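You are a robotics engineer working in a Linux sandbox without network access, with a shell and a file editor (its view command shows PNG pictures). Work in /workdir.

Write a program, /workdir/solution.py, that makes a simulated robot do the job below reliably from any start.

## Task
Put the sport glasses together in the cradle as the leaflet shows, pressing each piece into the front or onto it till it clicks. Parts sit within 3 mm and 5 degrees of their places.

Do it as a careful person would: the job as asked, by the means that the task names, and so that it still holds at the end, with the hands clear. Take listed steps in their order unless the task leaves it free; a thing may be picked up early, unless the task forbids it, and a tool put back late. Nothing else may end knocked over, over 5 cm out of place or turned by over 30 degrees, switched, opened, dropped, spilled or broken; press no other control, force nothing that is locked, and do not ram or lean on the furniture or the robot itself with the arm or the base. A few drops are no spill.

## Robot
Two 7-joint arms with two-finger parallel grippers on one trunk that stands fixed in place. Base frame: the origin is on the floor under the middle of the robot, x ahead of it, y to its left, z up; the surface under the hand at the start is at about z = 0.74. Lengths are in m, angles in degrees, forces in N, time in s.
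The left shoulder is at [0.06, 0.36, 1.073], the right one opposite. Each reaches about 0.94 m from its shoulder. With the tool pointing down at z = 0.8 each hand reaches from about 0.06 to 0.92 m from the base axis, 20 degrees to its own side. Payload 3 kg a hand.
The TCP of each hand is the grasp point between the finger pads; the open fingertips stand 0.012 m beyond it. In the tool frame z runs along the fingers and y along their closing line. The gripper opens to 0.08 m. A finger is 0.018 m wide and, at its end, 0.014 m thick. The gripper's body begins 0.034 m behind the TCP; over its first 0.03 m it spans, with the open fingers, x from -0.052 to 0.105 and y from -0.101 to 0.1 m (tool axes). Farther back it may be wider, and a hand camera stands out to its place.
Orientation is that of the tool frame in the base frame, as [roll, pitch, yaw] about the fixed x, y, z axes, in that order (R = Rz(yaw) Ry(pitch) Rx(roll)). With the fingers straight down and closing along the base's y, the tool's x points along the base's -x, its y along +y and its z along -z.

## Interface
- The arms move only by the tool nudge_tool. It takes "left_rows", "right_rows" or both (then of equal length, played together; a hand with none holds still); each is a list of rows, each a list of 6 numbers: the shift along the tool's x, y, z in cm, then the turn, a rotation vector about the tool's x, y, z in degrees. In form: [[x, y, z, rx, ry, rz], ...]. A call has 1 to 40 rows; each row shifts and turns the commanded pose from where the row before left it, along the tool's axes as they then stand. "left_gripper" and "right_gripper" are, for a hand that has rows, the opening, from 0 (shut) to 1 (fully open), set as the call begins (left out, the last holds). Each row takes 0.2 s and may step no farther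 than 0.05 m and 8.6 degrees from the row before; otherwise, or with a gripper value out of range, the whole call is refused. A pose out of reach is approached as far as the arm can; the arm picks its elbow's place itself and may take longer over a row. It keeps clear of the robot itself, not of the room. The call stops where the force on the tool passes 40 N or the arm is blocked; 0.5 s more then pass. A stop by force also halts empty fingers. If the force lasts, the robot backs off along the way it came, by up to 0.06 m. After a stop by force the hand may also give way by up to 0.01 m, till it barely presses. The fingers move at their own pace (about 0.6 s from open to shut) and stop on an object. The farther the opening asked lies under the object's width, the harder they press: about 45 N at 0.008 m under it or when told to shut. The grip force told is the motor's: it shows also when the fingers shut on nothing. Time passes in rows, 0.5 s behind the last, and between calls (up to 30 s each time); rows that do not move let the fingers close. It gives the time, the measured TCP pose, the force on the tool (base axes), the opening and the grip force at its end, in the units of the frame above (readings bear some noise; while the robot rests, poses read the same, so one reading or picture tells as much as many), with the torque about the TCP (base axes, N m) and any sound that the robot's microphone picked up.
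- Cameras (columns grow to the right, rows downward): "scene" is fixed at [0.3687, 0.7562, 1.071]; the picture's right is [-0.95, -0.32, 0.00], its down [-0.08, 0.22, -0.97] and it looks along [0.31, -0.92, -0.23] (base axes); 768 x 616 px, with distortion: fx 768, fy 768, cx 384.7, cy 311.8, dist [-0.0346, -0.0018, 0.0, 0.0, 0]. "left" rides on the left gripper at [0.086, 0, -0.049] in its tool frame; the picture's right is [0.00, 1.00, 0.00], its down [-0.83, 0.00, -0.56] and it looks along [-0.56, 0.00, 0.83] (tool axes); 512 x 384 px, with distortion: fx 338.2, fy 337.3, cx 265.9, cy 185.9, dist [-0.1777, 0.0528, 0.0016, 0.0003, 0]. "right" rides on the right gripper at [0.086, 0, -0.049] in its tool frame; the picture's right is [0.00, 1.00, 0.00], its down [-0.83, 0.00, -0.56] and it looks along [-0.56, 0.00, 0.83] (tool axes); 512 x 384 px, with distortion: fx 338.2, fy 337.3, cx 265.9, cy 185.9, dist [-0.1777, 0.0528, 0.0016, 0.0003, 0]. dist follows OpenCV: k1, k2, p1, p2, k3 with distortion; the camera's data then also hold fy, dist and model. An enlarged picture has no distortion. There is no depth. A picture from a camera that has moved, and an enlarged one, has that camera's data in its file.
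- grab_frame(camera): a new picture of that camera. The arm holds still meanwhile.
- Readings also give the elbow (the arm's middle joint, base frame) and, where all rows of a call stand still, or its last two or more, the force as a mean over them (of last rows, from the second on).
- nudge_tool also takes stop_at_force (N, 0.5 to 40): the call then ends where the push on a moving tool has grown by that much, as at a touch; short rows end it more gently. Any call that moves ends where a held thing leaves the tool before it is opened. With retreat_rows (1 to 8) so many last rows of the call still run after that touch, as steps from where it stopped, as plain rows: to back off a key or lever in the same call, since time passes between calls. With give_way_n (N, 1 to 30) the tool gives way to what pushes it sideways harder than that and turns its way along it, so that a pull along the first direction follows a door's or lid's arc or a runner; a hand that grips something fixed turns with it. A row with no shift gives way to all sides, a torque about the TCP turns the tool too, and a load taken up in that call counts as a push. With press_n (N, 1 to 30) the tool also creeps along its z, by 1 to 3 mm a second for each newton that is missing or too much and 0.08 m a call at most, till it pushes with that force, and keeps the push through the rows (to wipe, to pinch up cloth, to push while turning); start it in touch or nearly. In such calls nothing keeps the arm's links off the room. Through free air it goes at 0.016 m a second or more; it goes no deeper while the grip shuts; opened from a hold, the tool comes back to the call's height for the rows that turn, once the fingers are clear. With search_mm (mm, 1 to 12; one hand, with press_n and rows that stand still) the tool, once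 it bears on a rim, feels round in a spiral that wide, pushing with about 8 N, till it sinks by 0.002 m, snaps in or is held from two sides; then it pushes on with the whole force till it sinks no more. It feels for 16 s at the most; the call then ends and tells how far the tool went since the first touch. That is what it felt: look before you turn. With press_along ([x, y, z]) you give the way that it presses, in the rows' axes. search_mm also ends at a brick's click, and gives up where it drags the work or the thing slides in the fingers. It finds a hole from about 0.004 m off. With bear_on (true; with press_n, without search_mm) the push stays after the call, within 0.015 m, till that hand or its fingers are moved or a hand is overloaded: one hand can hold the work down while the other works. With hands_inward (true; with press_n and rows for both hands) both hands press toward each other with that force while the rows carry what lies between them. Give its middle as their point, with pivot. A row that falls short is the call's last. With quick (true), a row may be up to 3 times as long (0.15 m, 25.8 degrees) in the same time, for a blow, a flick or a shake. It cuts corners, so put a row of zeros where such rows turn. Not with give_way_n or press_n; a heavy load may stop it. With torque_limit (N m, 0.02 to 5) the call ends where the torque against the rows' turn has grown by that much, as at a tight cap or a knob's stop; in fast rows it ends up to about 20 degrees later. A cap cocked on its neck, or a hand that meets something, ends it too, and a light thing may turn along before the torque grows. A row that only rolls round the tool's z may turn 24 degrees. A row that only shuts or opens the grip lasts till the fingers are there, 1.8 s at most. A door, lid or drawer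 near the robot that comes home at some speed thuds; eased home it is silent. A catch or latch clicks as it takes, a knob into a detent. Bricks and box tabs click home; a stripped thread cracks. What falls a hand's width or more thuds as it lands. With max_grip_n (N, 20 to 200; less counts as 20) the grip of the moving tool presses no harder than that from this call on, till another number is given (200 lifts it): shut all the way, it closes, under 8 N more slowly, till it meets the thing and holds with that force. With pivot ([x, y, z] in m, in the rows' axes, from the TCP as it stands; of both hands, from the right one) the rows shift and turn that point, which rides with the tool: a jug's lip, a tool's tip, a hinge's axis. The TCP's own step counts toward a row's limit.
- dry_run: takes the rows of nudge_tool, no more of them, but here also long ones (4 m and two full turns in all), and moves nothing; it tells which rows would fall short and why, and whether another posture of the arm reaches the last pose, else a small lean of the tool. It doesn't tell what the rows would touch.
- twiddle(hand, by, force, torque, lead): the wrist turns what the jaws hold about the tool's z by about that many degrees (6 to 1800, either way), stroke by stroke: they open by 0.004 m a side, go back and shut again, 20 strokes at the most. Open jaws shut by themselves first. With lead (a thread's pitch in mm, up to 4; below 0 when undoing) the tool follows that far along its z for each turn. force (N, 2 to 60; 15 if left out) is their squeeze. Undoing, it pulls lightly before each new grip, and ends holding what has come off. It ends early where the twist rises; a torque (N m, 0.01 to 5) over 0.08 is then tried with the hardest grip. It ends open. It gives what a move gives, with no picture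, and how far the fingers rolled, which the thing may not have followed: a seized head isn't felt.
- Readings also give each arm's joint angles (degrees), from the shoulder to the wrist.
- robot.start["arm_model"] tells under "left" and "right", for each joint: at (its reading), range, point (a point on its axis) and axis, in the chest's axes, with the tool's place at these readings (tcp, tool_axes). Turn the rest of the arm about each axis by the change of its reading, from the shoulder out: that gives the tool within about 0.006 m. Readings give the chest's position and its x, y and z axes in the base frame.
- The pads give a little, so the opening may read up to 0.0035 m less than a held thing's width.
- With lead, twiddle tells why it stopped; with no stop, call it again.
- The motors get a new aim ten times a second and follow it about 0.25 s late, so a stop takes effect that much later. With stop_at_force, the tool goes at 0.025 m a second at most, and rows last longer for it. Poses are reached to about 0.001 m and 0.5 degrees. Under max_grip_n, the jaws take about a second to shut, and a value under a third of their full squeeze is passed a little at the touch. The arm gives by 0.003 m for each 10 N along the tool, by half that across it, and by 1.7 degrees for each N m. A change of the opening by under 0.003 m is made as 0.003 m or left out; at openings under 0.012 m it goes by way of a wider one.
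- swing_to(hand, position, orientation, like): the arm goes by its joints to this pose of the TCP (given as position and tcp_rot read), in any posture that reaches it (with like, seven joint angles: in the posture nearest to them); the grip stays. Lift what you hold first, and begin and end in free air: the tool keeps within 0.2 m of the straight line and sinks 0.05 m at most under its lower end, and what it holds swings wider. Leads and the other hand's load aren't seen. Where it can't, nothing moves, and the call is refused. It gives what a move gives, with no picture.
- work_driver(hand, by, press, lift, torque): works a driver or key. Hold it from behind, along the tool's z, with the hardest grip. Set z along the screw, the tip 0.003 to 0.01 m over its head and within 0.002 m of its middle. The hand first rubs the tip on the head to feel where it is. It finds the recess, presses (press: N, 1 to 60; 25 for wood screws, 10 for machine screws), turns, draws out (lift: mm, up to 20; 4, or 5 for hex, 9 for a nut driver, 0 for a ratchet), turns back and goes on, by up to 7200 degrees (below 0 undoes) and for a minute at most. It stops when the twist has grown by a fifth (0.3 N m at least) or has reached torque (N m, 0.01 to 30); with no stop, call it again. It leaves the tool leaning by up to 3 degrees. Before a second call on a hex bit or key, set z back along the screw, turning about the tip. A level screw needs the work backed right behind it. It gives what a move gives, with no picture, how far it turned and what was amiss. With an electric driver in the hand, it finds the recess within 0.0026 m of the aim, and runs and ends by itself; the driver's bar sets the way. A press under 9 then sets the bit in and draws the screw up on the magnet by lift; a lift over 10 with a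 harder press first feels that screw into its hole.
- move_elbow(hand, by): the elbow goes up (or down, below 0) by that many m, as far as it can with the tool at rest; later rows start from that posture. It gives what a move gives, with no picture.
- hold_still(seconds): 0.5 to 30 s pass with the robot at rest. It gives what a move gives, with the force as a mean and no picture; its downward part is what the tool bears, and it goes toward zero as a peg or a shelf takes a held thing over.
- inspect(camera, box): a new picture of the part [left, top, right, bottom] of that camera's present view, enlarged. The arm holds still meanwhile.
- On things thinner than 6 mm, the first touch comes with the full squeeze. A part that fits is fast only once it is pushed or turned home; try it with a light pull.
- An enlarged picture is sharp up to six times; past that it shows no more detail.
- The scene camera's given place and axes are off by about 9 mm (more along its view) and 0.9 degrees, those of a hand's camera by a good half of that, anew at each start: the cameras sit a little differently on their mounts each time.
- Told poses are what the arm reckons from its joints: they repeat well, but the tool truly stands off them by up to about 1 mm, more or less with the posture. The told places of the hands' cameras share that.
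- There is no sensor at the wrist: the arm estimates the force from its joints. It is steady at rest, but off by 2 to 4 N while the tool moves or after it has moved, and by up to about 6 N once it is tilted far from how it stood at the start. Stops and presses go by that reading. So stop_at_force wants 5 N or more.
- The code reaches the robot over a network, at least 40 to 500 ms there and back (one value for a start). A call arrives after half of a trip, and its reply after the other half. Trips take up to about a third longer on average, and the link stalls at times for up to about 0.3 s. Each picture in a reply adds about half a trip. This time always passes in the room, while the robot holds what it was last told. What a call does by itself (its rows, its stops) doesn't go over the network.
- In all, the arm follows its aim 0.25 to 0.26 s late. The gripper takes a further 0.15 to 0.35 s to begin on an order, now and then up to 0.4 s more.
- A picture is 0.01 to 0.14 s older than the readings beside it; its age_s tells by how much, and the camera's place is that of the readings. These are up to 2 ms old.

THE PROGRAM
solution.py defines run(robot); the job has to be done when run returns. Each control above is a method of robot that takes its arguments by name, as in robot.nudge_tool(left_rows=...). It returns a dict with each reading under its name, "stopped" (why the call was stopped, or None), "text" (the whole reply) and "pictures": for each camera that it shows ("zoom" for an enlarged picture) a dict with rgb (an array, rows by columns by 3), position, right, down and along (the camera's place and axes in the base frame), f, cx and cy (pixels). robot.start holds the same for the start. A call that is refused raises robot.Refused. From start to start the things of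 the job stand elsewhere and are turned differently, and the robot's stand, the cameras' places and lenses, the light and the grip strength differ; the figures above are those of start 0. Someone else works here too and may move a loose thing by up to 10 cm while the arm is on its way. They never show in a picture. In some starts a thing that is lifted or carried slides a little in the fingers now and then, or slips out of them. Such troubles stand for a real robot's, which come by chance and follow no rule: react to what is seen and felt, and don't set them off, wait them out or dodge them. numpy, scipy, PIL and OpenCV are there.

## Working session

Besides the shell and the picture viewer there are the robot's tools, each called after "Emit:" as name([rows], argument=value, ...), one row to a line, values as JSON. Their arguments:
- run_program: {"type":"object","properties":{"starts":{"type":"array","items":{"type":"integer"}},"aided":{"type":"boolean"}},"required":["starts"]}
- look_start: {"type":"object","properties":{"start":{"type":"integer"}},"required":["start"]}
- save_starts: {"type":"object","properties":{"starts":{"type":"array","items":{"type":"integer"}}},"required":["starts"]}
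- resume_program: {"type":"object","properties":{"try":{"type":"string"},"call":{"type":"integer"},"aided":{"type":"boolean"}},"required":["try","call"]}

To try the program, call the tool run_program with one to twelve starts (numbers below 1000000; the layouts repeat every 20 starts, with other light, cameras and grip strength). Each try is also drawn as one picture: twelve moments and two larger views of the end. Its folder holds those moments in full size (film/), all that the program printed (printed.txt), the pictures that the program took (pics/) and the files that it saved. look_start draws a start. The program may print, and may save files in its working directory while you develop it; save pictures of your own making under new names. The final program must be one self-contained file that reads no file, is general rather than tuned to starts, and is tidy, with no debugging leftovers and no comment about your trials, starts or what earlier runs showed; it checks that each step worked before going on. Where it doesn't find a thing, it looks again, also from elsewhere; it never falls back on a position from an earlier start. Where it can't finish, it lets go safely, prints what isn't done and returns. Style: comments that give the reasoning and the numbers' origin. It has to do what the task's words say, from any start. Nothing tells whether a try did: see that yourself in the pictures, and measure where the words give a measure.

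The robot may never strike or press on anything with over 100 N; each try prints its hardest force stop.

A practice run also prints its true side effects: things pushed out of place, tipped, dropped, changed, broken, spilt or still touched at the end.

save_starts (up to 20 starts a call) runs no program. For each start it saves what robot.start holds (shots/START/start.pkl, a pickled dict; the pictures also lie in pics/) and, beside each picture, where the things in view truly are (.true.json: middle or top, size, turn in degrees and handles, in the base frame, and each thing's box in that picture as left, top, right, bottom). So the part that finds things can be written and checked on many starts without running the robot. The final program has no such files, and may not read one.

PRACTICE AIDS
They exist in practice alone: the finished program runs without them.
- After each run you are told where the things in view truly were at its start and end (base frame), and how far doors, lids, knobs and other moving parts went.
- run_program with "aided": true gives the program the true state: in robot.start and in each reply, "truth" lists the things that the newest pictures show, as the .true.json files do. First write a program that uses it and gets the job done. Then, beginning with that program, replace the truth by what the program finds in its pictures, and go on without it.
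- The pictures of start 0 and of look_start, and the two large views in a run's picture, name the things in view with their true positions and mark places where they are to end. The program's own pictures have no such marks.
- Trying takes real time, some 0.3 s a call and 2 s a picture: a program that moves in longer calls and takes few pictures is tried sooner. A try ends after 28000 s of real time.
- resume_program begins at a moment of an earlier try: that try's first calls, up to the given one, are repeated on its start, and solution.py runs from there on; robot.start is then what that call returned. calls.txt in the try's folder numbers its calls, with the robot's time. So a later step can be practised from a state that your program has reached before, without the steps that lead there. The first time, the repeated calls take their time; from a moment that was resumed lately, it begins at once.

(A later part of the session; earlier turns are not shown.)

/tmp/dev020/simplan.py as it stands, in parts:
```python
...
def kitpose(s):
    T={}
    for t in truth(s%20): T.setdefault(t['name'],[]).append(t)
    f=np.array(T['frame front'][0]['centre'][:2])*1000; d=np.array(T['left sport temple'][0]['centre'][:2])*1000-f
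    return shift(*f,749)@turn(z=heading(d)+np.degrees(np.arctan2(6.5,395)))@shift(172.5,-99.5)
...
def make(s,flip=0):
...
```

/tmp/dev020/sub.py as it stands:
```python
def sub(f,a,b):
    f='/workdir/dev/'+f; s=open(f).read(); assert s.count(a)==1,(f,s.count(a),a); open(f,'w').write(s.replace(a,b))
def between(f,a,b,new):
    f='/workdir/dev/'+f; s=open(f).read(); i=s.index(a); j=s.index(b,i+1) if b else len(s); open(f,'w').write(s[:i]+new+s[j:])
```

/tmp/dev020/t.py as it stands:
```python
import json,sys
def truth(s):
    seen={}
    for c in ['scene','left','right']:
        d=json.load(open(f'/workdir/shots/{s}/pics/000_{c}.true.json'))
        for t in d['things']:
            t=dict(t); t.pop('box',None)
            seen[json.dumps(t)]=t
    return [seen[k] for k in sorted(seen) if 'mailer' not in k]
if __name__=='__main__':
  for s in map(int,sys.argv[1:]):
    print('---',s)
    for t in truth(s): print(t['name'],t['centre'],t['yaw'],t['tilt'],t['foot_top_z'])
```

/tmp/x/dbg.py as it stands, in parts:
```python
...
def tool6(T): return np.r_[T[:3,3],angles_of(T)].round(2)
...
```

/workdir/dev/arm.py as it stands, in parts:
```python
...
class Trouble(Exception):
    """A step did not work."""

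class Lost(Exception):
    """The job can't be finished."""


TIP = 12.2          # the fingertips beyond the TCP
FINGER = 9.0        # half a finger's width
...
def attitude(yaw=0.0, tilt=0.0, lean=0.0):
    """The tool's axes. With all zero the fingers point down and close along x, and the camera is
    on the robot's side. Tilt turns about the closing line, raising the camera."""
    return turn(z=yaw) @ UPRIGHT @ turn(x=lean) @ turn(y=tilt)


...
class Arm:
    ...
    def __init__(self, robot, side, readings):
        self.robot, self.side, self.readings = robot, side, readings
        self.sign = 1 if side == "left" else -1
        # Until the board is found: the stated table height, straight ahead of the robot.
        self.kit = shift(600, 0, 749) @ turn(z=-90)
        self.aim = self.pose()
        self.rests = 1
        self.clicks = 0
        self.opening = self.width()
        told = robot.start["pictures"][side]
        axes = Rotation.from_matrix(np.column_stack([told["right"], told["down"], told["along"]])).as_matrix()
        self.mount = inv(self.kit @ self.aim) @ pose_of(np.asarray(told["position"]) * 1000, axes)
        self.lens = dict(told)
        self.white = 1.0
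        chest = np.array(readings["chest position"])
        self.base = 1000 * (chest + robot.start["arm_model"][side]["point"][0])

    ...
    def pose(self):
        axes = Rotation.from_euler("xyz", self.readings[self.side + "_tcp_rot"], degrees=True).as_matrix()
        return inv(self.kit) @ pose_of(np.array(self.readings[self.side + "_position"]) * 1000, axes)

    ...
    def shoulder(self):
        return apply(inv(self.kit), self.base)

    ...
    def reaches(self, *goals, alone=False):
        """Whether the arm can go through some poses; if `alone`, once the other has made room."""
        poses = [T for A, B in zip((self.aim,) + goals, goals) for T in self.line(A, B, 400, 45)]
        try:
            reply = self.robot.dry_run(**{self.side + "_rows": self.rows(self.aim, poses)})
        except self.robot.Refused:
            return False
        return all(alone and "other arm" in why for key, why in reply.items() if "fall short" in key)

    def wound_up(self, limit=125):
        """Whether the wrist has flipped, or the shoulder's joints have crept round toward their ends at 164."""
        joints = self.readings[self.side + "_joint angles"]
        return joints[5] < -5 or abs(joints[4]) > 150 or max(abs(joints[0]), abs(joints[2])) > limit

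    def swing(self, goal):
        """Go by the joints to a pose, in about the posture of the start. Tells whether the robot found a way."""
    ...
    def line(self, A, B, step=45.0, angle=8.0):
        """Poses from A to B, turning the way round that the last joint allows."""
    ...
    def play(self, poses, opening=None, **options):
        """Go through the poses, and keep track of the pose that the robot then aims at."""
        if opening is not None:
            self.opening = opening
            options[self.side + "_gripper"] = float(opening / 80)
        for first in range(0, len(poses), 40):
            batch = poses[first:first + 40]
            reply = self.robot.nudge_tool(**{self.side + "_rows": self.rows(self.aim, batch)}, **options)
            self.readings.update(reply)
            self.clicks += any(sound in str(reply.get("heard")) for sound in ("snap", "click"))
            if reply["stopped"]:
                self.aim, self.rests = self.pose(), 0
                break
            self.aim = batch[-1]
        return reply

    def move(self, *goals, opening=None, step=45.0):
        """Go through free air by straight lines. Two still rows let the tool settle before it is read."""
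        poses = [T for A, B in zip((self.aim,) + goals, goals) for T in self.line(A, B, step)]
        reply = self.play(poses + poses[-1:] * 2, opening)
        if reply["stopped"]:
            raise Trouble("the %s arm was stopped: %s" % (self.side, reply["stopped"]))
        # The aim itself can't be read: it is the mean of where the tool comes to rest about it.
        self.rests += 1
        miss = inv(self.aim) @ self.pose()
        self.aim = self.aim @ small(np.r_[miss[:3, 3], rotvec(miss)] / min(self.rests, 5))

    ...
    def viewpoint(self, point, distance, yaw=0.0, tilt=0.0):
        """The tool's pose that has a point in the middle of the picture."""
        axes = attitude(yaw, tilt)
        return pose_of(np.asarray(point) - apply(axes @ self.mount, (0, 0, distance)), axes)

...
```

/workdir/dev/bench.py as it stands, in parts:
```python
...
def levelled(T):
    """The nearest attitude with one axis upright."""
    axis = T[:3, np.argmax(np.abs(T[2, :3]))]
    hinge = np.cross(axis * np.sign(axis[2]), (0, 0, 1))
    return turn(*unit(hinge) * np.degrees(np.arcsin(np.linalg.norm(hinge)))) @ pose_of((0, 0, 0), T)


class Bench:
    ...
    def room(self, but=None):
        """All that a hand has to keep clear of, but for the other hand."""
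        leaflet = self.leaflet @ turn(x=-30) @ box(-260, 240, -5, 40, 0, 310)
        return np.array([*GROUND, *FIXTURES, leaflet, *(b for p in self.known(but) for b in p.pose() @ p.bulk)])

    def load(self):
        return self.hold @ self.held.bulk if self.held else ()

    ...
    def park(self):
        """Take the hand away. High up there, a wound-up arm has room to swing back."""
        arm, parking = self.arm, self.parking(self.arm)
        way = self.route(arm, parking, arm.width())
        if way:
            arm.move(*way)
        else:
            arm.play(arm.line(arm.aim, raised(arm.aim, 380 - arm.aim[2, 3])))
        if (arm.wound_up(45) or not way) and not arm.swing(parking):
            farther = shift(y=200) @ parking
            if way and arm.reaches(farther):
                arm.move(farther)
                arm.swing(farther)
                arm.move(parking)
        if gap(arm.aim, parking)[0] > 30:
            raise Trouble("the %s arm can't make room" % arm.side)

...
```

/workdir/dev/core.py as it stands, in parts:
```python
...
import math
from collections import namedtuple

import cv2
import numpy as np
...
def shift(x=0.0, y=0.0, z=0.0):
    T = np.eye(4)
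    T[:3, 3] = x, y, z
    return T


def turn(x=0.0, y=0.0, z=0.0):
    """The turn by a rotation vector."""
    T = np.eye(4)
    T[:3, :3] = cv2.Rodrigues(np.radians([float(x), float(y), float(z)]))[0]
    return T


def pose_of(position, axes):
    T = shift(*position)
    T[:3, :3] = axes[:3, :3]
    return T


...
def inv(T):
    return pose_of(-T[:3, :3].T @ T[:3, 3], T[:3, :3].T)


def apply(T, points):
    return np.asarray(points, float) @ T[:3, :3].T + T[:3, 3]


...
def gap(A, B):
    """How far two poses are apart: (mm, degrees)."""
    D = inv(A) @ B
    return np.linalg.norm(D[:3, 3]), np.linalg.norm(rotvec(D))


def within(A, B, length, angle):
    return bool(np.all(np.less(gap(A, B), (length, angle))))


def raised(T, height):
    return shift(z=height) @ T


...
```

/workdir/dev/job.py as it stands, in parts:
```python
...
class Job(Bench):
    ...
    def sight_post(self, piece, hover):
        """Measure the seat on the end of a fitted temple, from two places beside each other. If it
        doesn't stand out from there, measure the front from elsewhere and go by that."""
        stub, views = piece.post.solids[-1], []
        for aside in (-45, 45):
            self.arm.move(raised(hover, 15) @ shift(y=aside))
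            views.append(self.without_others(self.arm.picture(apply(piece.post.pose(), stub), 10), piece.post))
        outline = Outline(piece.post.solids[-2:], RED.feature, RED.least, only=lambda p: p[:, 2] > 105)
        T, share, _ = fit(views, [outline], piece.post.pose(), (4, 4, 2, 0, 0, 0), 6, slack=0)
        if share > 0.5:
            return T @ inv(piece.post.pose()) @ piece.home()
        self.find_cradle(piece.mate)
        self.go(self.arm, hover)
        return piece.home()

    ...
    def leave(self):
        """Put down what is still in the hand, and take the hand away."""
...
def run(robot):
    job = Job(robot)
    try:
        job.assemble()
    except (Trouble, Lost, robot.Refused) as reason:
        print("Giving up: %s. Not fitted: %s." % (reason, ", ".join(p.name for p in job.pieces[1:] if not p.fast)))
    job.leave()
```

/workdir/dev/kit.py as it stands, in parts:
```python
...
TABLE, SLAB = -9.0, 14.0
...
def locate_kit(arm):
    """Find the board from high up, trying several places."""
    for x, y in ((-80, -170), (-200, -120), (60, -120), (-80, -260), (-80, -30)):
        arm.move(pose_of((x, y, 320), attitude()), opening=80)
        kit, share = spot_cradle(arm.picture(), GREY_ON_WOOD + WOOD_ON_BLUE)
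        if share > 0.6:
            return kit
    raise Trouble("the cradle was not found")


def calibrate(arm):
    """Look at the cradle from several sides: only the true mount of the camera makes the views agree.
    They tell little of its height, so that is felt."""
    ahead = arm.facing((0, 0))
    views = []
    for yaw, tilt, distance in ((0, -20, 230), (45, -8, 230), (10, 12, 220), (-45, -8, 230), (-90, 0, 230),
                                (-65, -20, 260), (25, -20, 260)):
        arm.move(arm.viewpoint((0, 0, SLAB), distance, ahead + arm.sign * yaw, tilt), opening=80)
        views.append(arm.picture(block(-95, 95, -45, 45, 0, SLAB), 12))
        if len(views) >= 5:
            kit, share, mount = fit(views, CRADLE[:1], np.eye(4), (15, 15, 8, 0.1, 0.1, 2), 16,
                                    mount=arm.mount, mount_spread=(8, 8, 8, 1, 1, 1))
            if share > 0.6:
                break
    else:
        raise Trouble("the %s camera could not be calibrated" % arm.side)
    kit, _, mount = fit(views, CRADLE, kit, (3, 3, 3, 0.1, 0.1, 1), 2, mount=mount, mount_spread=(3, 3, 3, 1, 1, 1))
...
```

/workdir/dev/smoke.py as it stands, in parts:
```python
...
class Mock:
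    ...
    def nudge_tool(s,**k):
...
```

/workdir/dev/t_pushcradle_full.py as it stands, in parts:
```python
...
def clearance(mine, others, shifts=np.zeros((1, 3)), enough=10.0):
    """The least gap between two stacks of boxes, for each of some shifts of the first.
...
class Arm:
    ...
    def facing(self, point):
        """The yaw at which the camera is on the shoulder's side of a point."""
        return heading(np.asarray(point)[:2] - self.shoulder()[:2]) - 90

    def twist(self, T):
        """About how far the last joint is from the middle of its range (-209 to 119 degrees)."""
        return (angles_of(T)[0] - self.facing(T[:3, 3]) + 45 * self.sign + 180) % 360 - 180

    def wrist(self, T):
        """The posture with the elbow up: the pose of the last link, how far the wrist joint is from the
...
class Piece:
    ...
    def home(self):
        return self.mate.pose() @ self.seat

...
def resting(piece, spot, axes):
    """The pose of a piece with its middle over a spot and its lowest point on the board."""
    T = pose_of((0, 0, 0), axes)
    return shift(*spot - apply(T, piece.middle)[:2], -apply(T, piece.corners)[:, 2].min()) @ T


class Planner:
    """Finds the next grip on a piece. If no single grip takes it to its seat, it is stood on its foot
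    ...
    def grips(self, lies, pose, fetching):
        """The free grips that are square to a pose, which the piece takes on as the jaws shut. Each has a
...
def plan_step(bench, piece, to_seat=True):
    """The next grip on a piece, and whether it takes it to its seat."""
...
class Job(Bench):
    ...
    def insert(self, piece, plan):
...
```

View /workdir/v/m218.png

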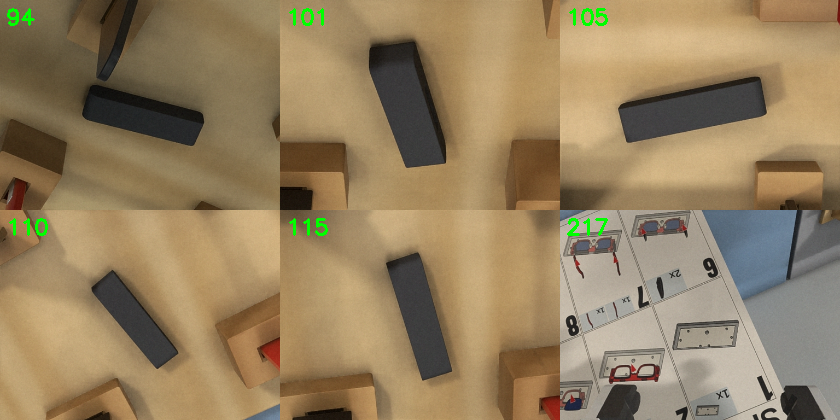

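```bash
cd /workdir; cat > solution.py <<'EOF'
def run(robot):
    def show(r):
        print({k: v for k, v in r.items() if k not in ("text", "pictures", "arm_model", "truth") and not k.startswith(("right", "chest")) and not any(s in k for s in ("force", "torque", "width", "elbow"))})
    show(robot.start)
    show(robot.nudge_tool(left_rows=[[0] * 6] * 4))
    raise SystemExit(1)
EOF
for n in 101 105 110 115; do cut -c1-90 runs/029_start218/pics/${n}_zoom.json; echo; done; grep -h -o -i -E "'[a-z ]*(fell short|short of|not reach)[a-z ]*': .{0,120}" runs/02[0-6]_*/log.txt | sort | uniq -c | sort -rn | head -5
python3 - <<'EOF'
import glob,re,numpy as np
E=[]
for f in glob.glob('/workdir/runs/02[0-6]_*/log.txt'):
    for l in open(f):
        m=re.search(r' move \d+ to .*? err \[(.*?)\]',l)
        if m: E.append((np.linalg.norm(np.array(m.group(1).split(),float)),f[14:26],l[:200]))
e=np.array([x[0] for x in E]); print(len(e),np.percentile(e,[50,99,99.9]),(e>3).sum(),(e>5).sum())
for x in sorted(E)[-4:]: print(x)
EOF
```

```text
{"position": [0.6421, -0.0517, 0.903], "right": [0.9975, -0.0706, -0.0014], "down": [-0.04

{"position": [0.663, -0.24, 0.9172], "right": [-0.0725, -0.9974, 0.0008], "down": [-0.9671

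{"position": [0.6407, -0.165, 0.978], "right": [0.8402, -0.5423, 0.0027], "down": [-0.4822

{"position": [0.6104, -0.1425, 0.9584], "right": [0.9825, -0.1668, 0.0829], "down": [-0.18

13541 [0.65574385 2.35499446 5.42097204] 70 18
(np.float64(9.96845023060255), '022_start15/', '   #30 t=50 r move 9 to [ 37.65  21.09 155.95 118.65   0.     0.  ] err [ 1.  -9.9  0.6] F [ 1.  -0.4 -0.8] w 80.0 0.0  \n')
(np.float64(10.463269087622663), '022_start15/', '   #26 t=45 r move 8 to [  3.28  -8.31 152.56  18.65  12.     0.  ] err [ -2.  -10.2  -1.2] F [ 0.7 -0.1 -0.8] w 80.0 0.1  \n')
(np.float64(10.798611021793496), '025_start8/l', '   #957 t=1733 r move 9 to [ 90.76  14.22  82.49  89.76 -56.23   1.9 ] err [ 0.4  3.8 10.1] F [-1.8  4.1 27.1] w 9.4 30.3  \n')
(np.float64(13.409697983176205), '022_start15/', '   #28 t=48 r move 11 to [ 60.09 -17.15 148.56  73.65  -8.     0.  ] err [ -3.  -12.9  -2.1] F [-0.5  2.5  0.1] w 80.0 0.1  \n')
```

Emit:
resume_program(try="029_start218", call=89)

```text
start 218: the program crashed; ended at 133 s after 1 calls; force stops 0; side effects: none; picture: runs/031_start218/film.png
truly, at the start (base frame, m): frame front middle [0.703, 0.133, 0.767], turned -94.0 degrees; left mirror lens middle [0.585, 0.112, 0.764], turned -94.0 degrees; nose pad middle [0.421, 0.204, 0.753], turned 26.0 degrees; brow pad middle [0.628, -0.232, 0.753], turned -82.0 degrees; side shield middle [0.588, -0.259, 0.772], turned -94.0 degrees; left sport temple middle [0.668, -0.26, 0.816], turned -94.0 degrees; ear grip middle [0.392, -0.197, 0.753], turned -86.0 degrees; right mirror lens middle [0.591, 0.197, 0.764], turned -94.0 degrees; nose pad middle [0.396, 0.167, 0.744], turned -53.0 degrees; brow pad middle [0.423, 0.091, 0.753], turned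 144.0 degrees; side shield middle [0.594, -0.174, 0.772], turned -94.0 degrees; right sport temple middle [0.673, -0.185, 0.816], turned -94.0 degrees; ear grip middle [0.734, -0.146, 0.751], turned -4.0 degrees; nose rest middle [0.648, 0.34, 0.776], turned -94.0 degrees; nose rest middle [0.708, 0.335, 0.776], turned -94.0 degrees; nose rest middle [0.767, 0.331, 0.776], turned -94.0 degrees
truly, at the end (base frame, m): frame front middle [0.703, 0.133, 0.767], turned -94.0 degrees; left mirror lens middle [0.585, 0.112, 0.764], turned -94.0 degrees; nose pad middle [0.421, 0.204, 0.753], turned 27.0 degrees; brow pad middle [0.628, -0.232, 0.753], turned -82.0 degrees; side shield middle [0.588, -0.26, 0.772], turned -94.0 degrees; left sport temple middle [0.668, -0.259, 0.816], turned -94.0 degrees; ear grip middle [0.393, -0.197, 0.753], turned -87.0 degrees; right mirror lens middle [0.591, 0.197, 0.764], turned -94.0 degrees; nose pad middle [0.396, 0.167, 0.744], turned -53.0 degrees; brow pad middle [0.423, 0.091, 0.753], turned 144.0 degrees; side shield middle [0.594, -0.174, 0.772], turned -94.0 degrees; right sport temple middle [0.673, -0.185, 0.816], turned -94.0 degrees; ear grip middle [0.734, -0.146, 0.751], turned -4.0 degrees; brown mailer left inner wall middle [0.508, -0.347, 0.741], turned to 0.0 degrees (shut 90.0, open 0.0); brown mailer left wall top middle [0.506, -0.381, 0.741], turned to 0.0 degrees (shut 90.0, open 0.0); glazing cradle middle [0.591, -0.031, 0.759], turned -94.0 degrees
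truly, parts that move: brown mailer left inner wall turns from 90 (shut) to 0 (open) degrees: 0 at the start, 0 to 0 on the way, 0 at the end; brown mailer left wall top turns from 90 (shut) to 0 (open) degrees: 0 at the start, 0 to 0 on the way, 0 at the end; brown mailer left back ear turns from 90 (shut) to 0 (open) degrees: 0 at the start, 0 to 0 on the way, 0 at the end
{'stopped': None, 'time_s': 131.3, 'left_position': [0.5973, -0.2312, 0.9187], 'left_tcp_rot': [179.9, -6.9, 57.3], 'left_joint angles': [49.8, 70.1, -1.4, 28.5, -5.4, 83.3, -72.8], 'left hand out of reach, approached as far as the arm can': 'row 11 (row 11: the arm is stretched; short by 0.002 m and 4.0 degrees)', "left joints allow a turn about the tool's z of": [140.0, -190.0]}
{'stopped': None, 'time_s': 132.7, 'left_position': [0.5971, -0.2315, 0.919], 'left_tcp_rot': [179.9, -6.9, 57.1], 'left_joint angles': [49.8, 70.1, -1.4, 28.5, -5.4, 83.3, -72.9], "left joints allow a turn about the tool's z of": [140.0, -190.0]}
```

```bash
cd /workdir; cp dev/final_027.py solution.py
grep -E "^   #(1[0-9]|2[0-9]|3[0-9]|1) " runs/022_start15/log.txt | grep " r " | cut -c1-230 | head -7; grep -h -c "out of reach" runs/02[0-6]_*/log.txt | sort | uniq -c; cat dev/simplan.py | cut -c1-220 | head -60; grep -n -i "stop" runs/029_start208/calls.txt | awk '{$1="";$2="";$3="";print}' | cut -c1-70 | sed 's/[0-9.]\+/N/g' | sort | uniq -c | sort -rn | head -4
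```

```text
   #1 t=3 r move 10 to [ 400. -250.  450.   -0.    0.    0.] err [0.2 0.8 0.1] F [ 0.1  0.3 -1. ] w 80.0 0.1  
   #22 t=40 r move 16 to [ 43.12 -77.97 132.63  28.65 -20.     0.  ] err [ 0.2 -0.2 -0.7] F [ 1.9 -0.1  0.1] w 80.0 0.0  
   #24 t=42 r move 9 to [-17.15 -60.09 148.56 -16.35  -8.     0.  ] err [-0.4 -0.1 -0.2] F [ 0.7  1.4 -0.8] w 80.0 0.2  
   #26 t=45 r move 8 to [  3.28  -8.31 152.56  18.65  12.     0.  ] err [ -2.  -10.2  -1.2] F [ 0.7 -0.1 -0.8] w 80.0 0.1  
   #28 t=48 r move 11 to [ 60.09 -17.15 148.56  73.65  -8.     0.  ] err [ -3.  -12.9  -2.1] F [-0.5  2.5  0.1] w 80.0 0.1  
   #30 t=50 r move 9 to [ 37.65  21.09 155.95 118.65   0.     0.  ] err [ 1.  -9.9  0.6] F [ 1.  -0.4 -0.8] w 80.0 0.0  
   #32 t=55 r move 17 to [40.    0.62 85.95  0.32  0.02  0.01] err [-1.6 -4.5 -1.3] F [ 0.   1.1 -0.3] w 0.0 30.4  
     50 0
from off import *
import time
from t import truth
def kitpose(s):
    T={}
    for t in truth(s%20): T.setdefault(t['name'],[]).append(t)
    f=np.array(T['frame front'][0]['centre'][:2])*1000; d=np.array(T['left sport temple'][0]['centre'][:2])*1000-f
    return shift(*f,749)@turn(z=heading(d)+np.degrees(np.arctan2(6.5,395)))@shift(172.5,-99.5)
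LEAF={13:shift(0,209,TABLE)@turn(z=6.3)}
class Fake:
    Refused=KeyError
    def __init__(s,n): s.start=pickle.load(open(f'/workdir/shots/{n}/start.pkl','rb'))
    def dry_run(s,**k): return {}
def make(s,flip=0):
    J=Job(Fake(s)); K=kitpose(s); J.leaflet=LEAF.get(s%20,shift(0,200,TABLE))
    for a in J.arms: a.kit=K; a.aim=J.parking(a)
    for t in truth(s):
        for p in J.pieces:
            if p.name==t['name'] and p.lies is None:
                c=apply(inv(K),np.array(t['centre'])*1000); yaw=t['yaw']-heading(K[:3,0])+180*flip
                F=turn(x=t['tilt']) if t['tilt'] in(0,180) else turn(x=90) if p.name[0]=='b' else turn(y=90)
                p.lies=pose_of(c,turn(z=yaw)@F); p.sure=True; break
    return J
def from_state(run,n):
    s=int(run.split('start')[1])%20; J=Job(Fake(s)); st=pickle.load(open('/workdir/runs/%s/state%04d.pkl'%(run,n),'rb'))
    for a,d in zip(J.arms,st['arms']): a.__dict__.update(d)
    for a,d in zip((J.cradle,*J.pieces),st['pieces']): a.__dict__.update(d)
    J.arm=J.arms[st['arm']]; J.leaflet=st['leaflet']; return J,J.pieces[st['no']]
if __name__=='__main__':
  V=sys.argv[1][0]=='v'; ONLY=sys.argv[1][1:]
  for s in map(int,sys.argv[2:]):
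    J=make(s); o='%d'%s; t0=time.time()
    for p in J.pieces:
        o+=' '+p.name[0]+':'
        if p is J.pieces[9]:
            for e in J.pieces[-2:]:
                if e.lies is not None and min(np.linalg.norm((e.lies-q.home())[:2,3]) for q in J.pieces[-2:])<140:
                    pl,_=plan_step(J,e,False); e.lies=resting(e,pl.goal[:2,3],levelled(pl.goal)); o+='(e)'
        if p.lies is None: o+='?'; p.lies=p.home(); p.fast=True; continue
        for k in range(5 if not ONLY or p.name[0] in ONLY else 0):
            t=time.time()
            try: pl,fin=plan_step(J,p)
            except Trouble as e: o+='!!%s'%p.lies[:3,3].round(); break
            J.arm=pl.arm; o+=pl.arm.side[0].upper()
            if V: print(p.name[:5],pl.arm.side[0],tool6(p.lies@pl.grip).round(),'->',tool6(pl.goal@pl.grip).round(),'G',pl.grip[:3,3].round(1),'w',pl.width,pl.opening,fin,'%.1fs'%(time.time()-t))
            p.lies=resting(p,pl.goal[:2,3],levelled(pl.goal))
            if fin: break
        p.lies=p.home(); p.fast=p is not J.pieces[0]
    print(o,'%.0fs'%(time.time()-t0),flush=True)
```

```bash
cd /workdir; python3 - <<'EOF'
import glob,re,numpy as np
for f in sorted(glob.glob('/workdir/runs/02[2-6]_*/log.txt')):
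    J={}
    for l in open(f.replace('log','joints')):
        w=l.split(); J[int(w[0])]=w[2:10]
    st=[];last=-99
    for l in open(f):
        if l.startswith('> '): st.append(l.split()[1])
        if l.startswith('<') and st: st.pop()
        m=re.search(r'#(\d+) t=\d+ (.) move \d+ to \[(.*?)\] err \[(.*?)\] F \[(.*?)\]',l)
        if m:
            n=int(m.group(1)); e=np.linalg.norm(np.array(m.group(4).split(),float)); F=np.linalg.norm(np.array(m.group(5).split(),float))
            if (e>3 and F<5) or float(J[n][3])<29.5:
                if n-last>12: print(f[14:25],n,m.group(2),st[-1:] ,'e %.0f F %.0f'%(e,F),'j4',J[n][3],'stretch',J[n][7],'z',m.group(3).split()[2])
                last=n
EOF
```

```text
022_start11 955 r ['park'] e 4 F 3 j4 132.2 stretch 439.0 z 450.
022_start15 26 r [] e 10 F 1 j4 29.5 stretch 719.0 z 152.56
022_start15 917 r ['park'] e 3 F 2 j4 119.6 stretch 493.0 z 450.
022_start19 455 l ['park'] e 3 F 1 j4 143.1 stretch 384.0 z 450.
022_start19 848 r ['insert'] e 4 F 1 j4 103.0 stretch 566.0 z 165.96
022_start19 965 r ['park'] e 3 F 2 j4 142.4 stretch 387.0 z 450.
022_start22 634 l ['park'] e 3 F 1 j4 124.9 stretch 474.0 z 450.
022_start8/ 21 l ['park'] e 3 F 0 j4 139.0 stretch 403.0 z 450.
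022_start8/ 884 r ['insert'] e 3 F 3 j4 93.7 stretch 601.0 z 166.28
023_start0/ 167 l ['press_lens'] e 4 F 1 j4 82.7 stretch 636.0 z 74.8
023_start1/ 26 r [] e 5 F 2 j4 30.7 stretch 719.0 z 152.48
023_start1/ 184 l ['press_lens'] e 3 F 2 j4 91.6 stretch 608.0 z 74.8
023_start3/ 198 r ['measure'] e 3 F 3 j4 105.0 stretch 559.0 z 101.1
023_start9/ 90 r ['pick'] e 4 F 2 j4 72.5 stretch 663.0 z 69.
024_start18 21 l ['park'] e 3 F 2 j4 140.2 stretch 398.0 z 450.
024_start18 133 r ['sight_lens'] e 3 F 2 j4 92.5 stretch 600.0 z 95.66
024_start18 196 l ['park'] e 3 F 3 j4 136.5 stretch 397.0 z 450.
024_start3/ 139 r ['sight_lens'] e 4 F 1 j4 93.1 stretch 598.0 z 94.45
024_start3/ 242 l ['park'] e 3 F 2 j4 135.7 stretch 390.0 z 450.
025_start1/ 26 r [] e 5 F 2 j4 28.0 stretch 719.0 z 152.48
025_start13 111 r ['measure'] e 3 F 1 j4 87.6 stretch 622.0 z 84.46
025_start2/ 226 l ['measure'] e 4 F 2 j4 131.3 stretch 442.0 z 82.92
025_start3/ 162 l ['park'] e 4 F 2 j4 140.3 stretch 397.0 z 450.
025_start7/ 21 l ['park'] e 3 F 1 j4 136.8 stretch 415.0 z 450.
025_start7/ 492 l ['measure'] e 4 F 2 j4 79.7 stretch 643.0 z 87.13
025_start7/ 553 l ['measure'] e 4 F 1 j4 80.5 stretch 641.0 z 86.93
025_start8/ 300 r ['check_hold'] e 4 F 1 j4 136.3 stretch 453.0 z 123.9
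025_start8/ 510 r ['feel_in'] e 3 F 1 j4 118.9 stretch 527.0 z 96.24
025_start8/ 547 r ['check_hold'] e 3 F 0 j4 136.6 stretch 452.0 z 123.87
025_start8/ 959 r ['feel_in'] e 8 F 2 j4 119.2 stretch 523.0 z 103.12
025_start8/ 972 r ['check_hold'] e 4 F 3 j4 136.4 stretch 450.0 z 123.25
026_start10 824 r ['insert'] e 5 F 3 j4 96.0 stretch 593.0 z 165.74
026_start10 861 r ['insert'] e 8 F 3 j4 111.7 stretch 533.0 z 165.6
026_start18 807 r ['pick'] e 3 F 2 j4 78.5 stretch 647.0 z 16.03
026_start8/ 859 r ['insert'] e 4 F 2 j4 92.8 stretch 604.0 z 165.64
026_start8/ 949 l ['park'] e 3 F 1 j4 139.0 stretch 405.0 z 450.
```

```bash
cd /workdir/dev; python3 - <<'EOF'
from sub import *
sub('core.py','''from collections import namedtuple
''','''from collections import namedtuple
from contextlib import suppress
''')
sub('arm.py','''class Lost(Exception):''','''class OutOfReach(Trouble):
    """A move fell short of its goal, with nothing touched."""


class Lost(Exception):''')
sub('arm.py','''        self.clicks = 0
''','''        self.clicks = 0
        self.beyond = []        # poses of which a move has fallen short
''')
sub('arm.py','''        poses = [T for A, B in zip((self.aim,) + goals, goals) for T in self.line(A, B, 400, 45)]
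''','''        if any(within(goal, T, 5, 3) for goal in goals for T in self.beyond):
            return False
        poses = [T for A, B in zip((self.aim,) + goals, goals) for T in self.line(A, B, 400, 45)]
''')
sub('arm.py','''        """Go through the poses, and keep track of the pose that the robot then aims at."""
''','''        """Go through the poses, and keep track of the pose that the robot then aims at. Rows are steps
        from that aim, and a row that falls short ends the call, so that has to count as a stop too."""
''')
sub('arm.py','''            if reply["stopped"]:
                self.aim, self.rests = self.pose(), 0
                break
''','''            if not reply["stopped"] and any(OUT_OF_REACH in key for key in reply):
                reply["stopped"] = OUT_OF_REACH
            if reply["stopped"]:
                self.aim, self.rests = self.pose(), 0
                break
''')
sub('arm.py','''TIP = 12.2 ''','''OUT_OF_REACH = "out of reach"
TIP = 12.2 ''')
sub('arm.py','''        reply = self.play(poses + poses[-1:] * 2, opening)
        if reply["stopped"]:
            raise Trouble("the %s arm was stopped: %s" % (self.side, reply["stopped"]))
''','''        stopped = self.play(poses + poses[-1:] * 2, opening)["stopped"]
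        if stopped and stopped != OUT_OF_REACH:
            raise Trouble("the %s arm was stopped: %s" % (self.side, stopped))
        # Even under the 40 N that stop it, the arm gives by less than 20 mm.
        if stopped or not within(self.aim, self.pose(), 20, 8):
            self.play([self.aim] * 2)
            self.aim, self.rests = self.pose(), 0
            self.beyond.append(min(goals, key=lambda T: sum(gap(T, self.aim))))
            raise OutOfReach("the %s arm fell short" % self.side)
''')
sub('kit.py','''        arm.move(pose_of((x, y, 320), attitude()), opening=80)
''','''        with suppress(OutOfReach):
            arm.move(pose_of((x, y, 320), attitude()), opening=80)
''')
sub('kit.py','''        arm.move(arm.viewpoint((0, 0, SLAB), distance, ahead + arm.sign * yaw, tilt), opening=80)
''','''        with suppress(OutOfReach):      # a view from as far as the arm gets serves as well
            arm.move(arm.viewpoint((0, 0, SLAB), distance, ahead + arm.sign * yaw, tilt), opening=80)
''')
sub('job.py','''            self.arm.move(raised(hover, 15) @ shift(y=aside))
''','''            with suppress(OutOfReach):
                self.arm.move(raised(hover, 15) @ shift(y=aside))
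''')
sub('bench.py','''        if way:
            arm.move(*way)
        else:
            arm.play(arm.line(arm.aim, raised(arm.aim, 380 - arm.aim[2, 3])))
        if (arm.wound_up(45) or not way) and not arm.swing(parking):
            farther = shift(y=200) @ parking
            if way and arm.reaches(farther):
''','''        if way:
            with suppress(OutOfReach):
                arm.move(*way)
        there = gap(arm.aim, parking)[0] < 30
        if not there:
            arm.play(arm.line(arm.aim, raised(arm.aim, max(380 - arm.aim[2, 3], 0))))
        if (arm.wound_up(45) or not way or not there) and not arm.swing(parking):
            farther = shift(y=200) @ parking
            if there and arm.reaches(farther):
''')
between('job.py','''    except (Trouble, Lost, robot.Refused) as reason:''',None,'''    except Exception as reason:     # whatever went wrong, the hand still has to let go and get clear
        missing = ", ".join(piece.name for piece in job.pieces[1:] if not piece.fast)
        print("Giving up: %s. Not done: %s." % (reason, missing or "the last look at the glasses"))
    job.leave()
''')
EOF
./build.sh; OMP_NUM_THREADS=1 timeout 300 python3 smoke.py 2 | tail -3; head -12 off.py | cut -c1-200
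cat > moved.py <<'EOF'
from simplan import *
import glob
def leaflet(s):
    f=sorted(g for r in glob.glob('/workdir/runs/0[12]*_start%d'%s) for g in glob.glob(r+'/state*.pkl'))
    return pickle.load(open(f[-1],'rb'))['leaflet'] if f else shift(0,200,TABLE)
def case(s,k,rep):
    J=make(s); J.leaflet=leaflet(s); p=J.pieces[k]; rng=np.random.default_rng([s,k,rep])
    if p.lies is None: return
    for q in J.pieces[:k]: q.lies=q.home(); q.fast=q is not J.pieces[0]
    for _ in range(30):
        T=shift(*turn(z=rng.uniform(0,360))[:3,0]*rng.uniform(40,100))@p.lies; u,v=T[:2,3]
        T=resting(p,T[:2,3],turn(z=rng.uniform(-30,30))@levelled(T))
        if not(abs(u)<265 and -195<v<145): T=raised(T,TABLE)
        if u>-285 and v>-218 and clearance(raised(T,.3)@p.bulk,J.room(p))[0]>0.1: p.lies=T; return J,p
if __name__=='__main__':
  for s in range(int(sys.argv[1]),20,2):
    for k in (3,4,5,6,11,12):
        for rep in range(3):
            c=case(s,k,rep)
            if not c: continue
            J,p=c
            try: plan_step(J,p); r='ok'
            except Trouble: r='FAIL'
            print(r,s,k,rep,p.name,p.lies[:3,3].round(),'dist %.0f'%min(np.linalg.norm(a.shoulder()-p.lies[:3,3]) for a in J.arms),'leaf %.0f'%apply(inv(J.leaflet),p.lies[:3,3])[1],flush=True)
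EOF
(OMP_NUM_THREADS=1 timeout 520 python3 moved.py 0 > /tmp/mv0.txt 2>&1 &) ; OMP_NUM_THREADS=1 timeout 520 python3 moved.py 1 > /tmp/mv1.txt 2>&1; cat /tmp/mv?.txt | cut -d' ' -f1 | sort | uniq -c; grep -h FAIL /tmp/mv?.txt
```

```text
calls 699 real 36 llnnbbssttee
import sys,glob,pickle,os
from scipy.optimize import least_squares
def _load(mods):
    for m in mods:
        f='/workdir/dev/%s.py'%m
        if os.path.exists(f): exec(compile(open(f).read(),f,'exec'),globals())
_load(open('/workdir/dev/mods').read().split())
np.set_printoptions(precision=2,suppress=True,linewidth=200)
def six(T): return np.r_[T[:3,3],rotvec(T)].round(2)
def tool6(T): return np.r_[T[:3,3],angles_of(T)].round(2)
def rundir(r): return glob.glob('/workdir/runs/%03d_*'%r)[0] if isinstance(r,int) else r
_W={}
      2 FAIL
    231 ok
FAIL 0 4 1 nose pad [ 54. 156.  -5.] dist 910 leaf -26
FAIL 8 12 1 ear grip [227. 263.  -5.] dist 880 leaf 66
```

```bash
cd /workdir/dev; cat > /tmp/c215.py <<'EOF'
import sys; sys.path.insert(0,'/workdir/dev')
from moved import *
J=make(15); J.leaflet=leaflet(15); K=kitpose(15)
p=max(J.pieces[-2:],key=lambda q:q.lies[0,3])
p.lies=pose_of(apply(inv(K),(943,-211,744)),turn(z=27-50)@p.lies)
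print(p.lies[:3,3],'dist',[round(np.linalg.norm(a.shoulder()-p.lies[:3,3])) for a in J.arms],'nearest corner',np.linalg.norm(apply(p.lies,p.corners)-J.arms[1].shoulder(),axis=1).min().round(),'leaflet frame',apply(inv(J.leaflet),p.lies[:3,3]))
a=J.arms[1]; c=apply(p.lies,p.corners); c=c[np.argmin(np.linalg.norm(c-a.shoulder(),axis=1))]
print('least stretch with the fingertip at the nearest corner',min(round(a.wrist(pose_of(c,attitude(a.facing(c),t))@shift(z=-TIP))[1]) for t in range(-60,61,2)))
print('... at its middle',min(round(a.wrist(pose_of(p.lies[:3,3],attitude(a.facing(c),t))@shift(z=-TIP))[1]) for t in range(-60,61,2)))
for q in J.pieces[:11]: q.lies=q.home(); q.fast=q is not J.pieces[0]
P=Planner(J,p); S=[]
for g in P.grips(p.lies,p.lies,True):
    S.append((min(a.wrist(p.lies@g.pose@shift(*o))[1] for o in g.offsets[::7]),a.wrist(p.lies@g.pose@shift(*g.offsets[np.argmin(g.costs)]))[1],*tool6(p.lies@g.pose)[3:].round(),a.twist(p.lies@g.pose)))
print(len(S),np.array(sorted(S)[:3]).round())
EOF
OMP_NUM_THREADS=1 python3 /tmp/c215.py
```

```text
[322.14 197.28  -5.  ] dist [1102, 954] nearest corner 938.0 leaflet frame [323.1   -6.91   4.  ]
least stretch with the fingertip at the nearest corner 702
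... at its middle 718
18 [[ 714.  720. -159.   50.    0.  152.]
 [ 716.  730. -159.   45.    0.  152.]
 [ 720.  734. -159.   40.    0.  152.]]
```

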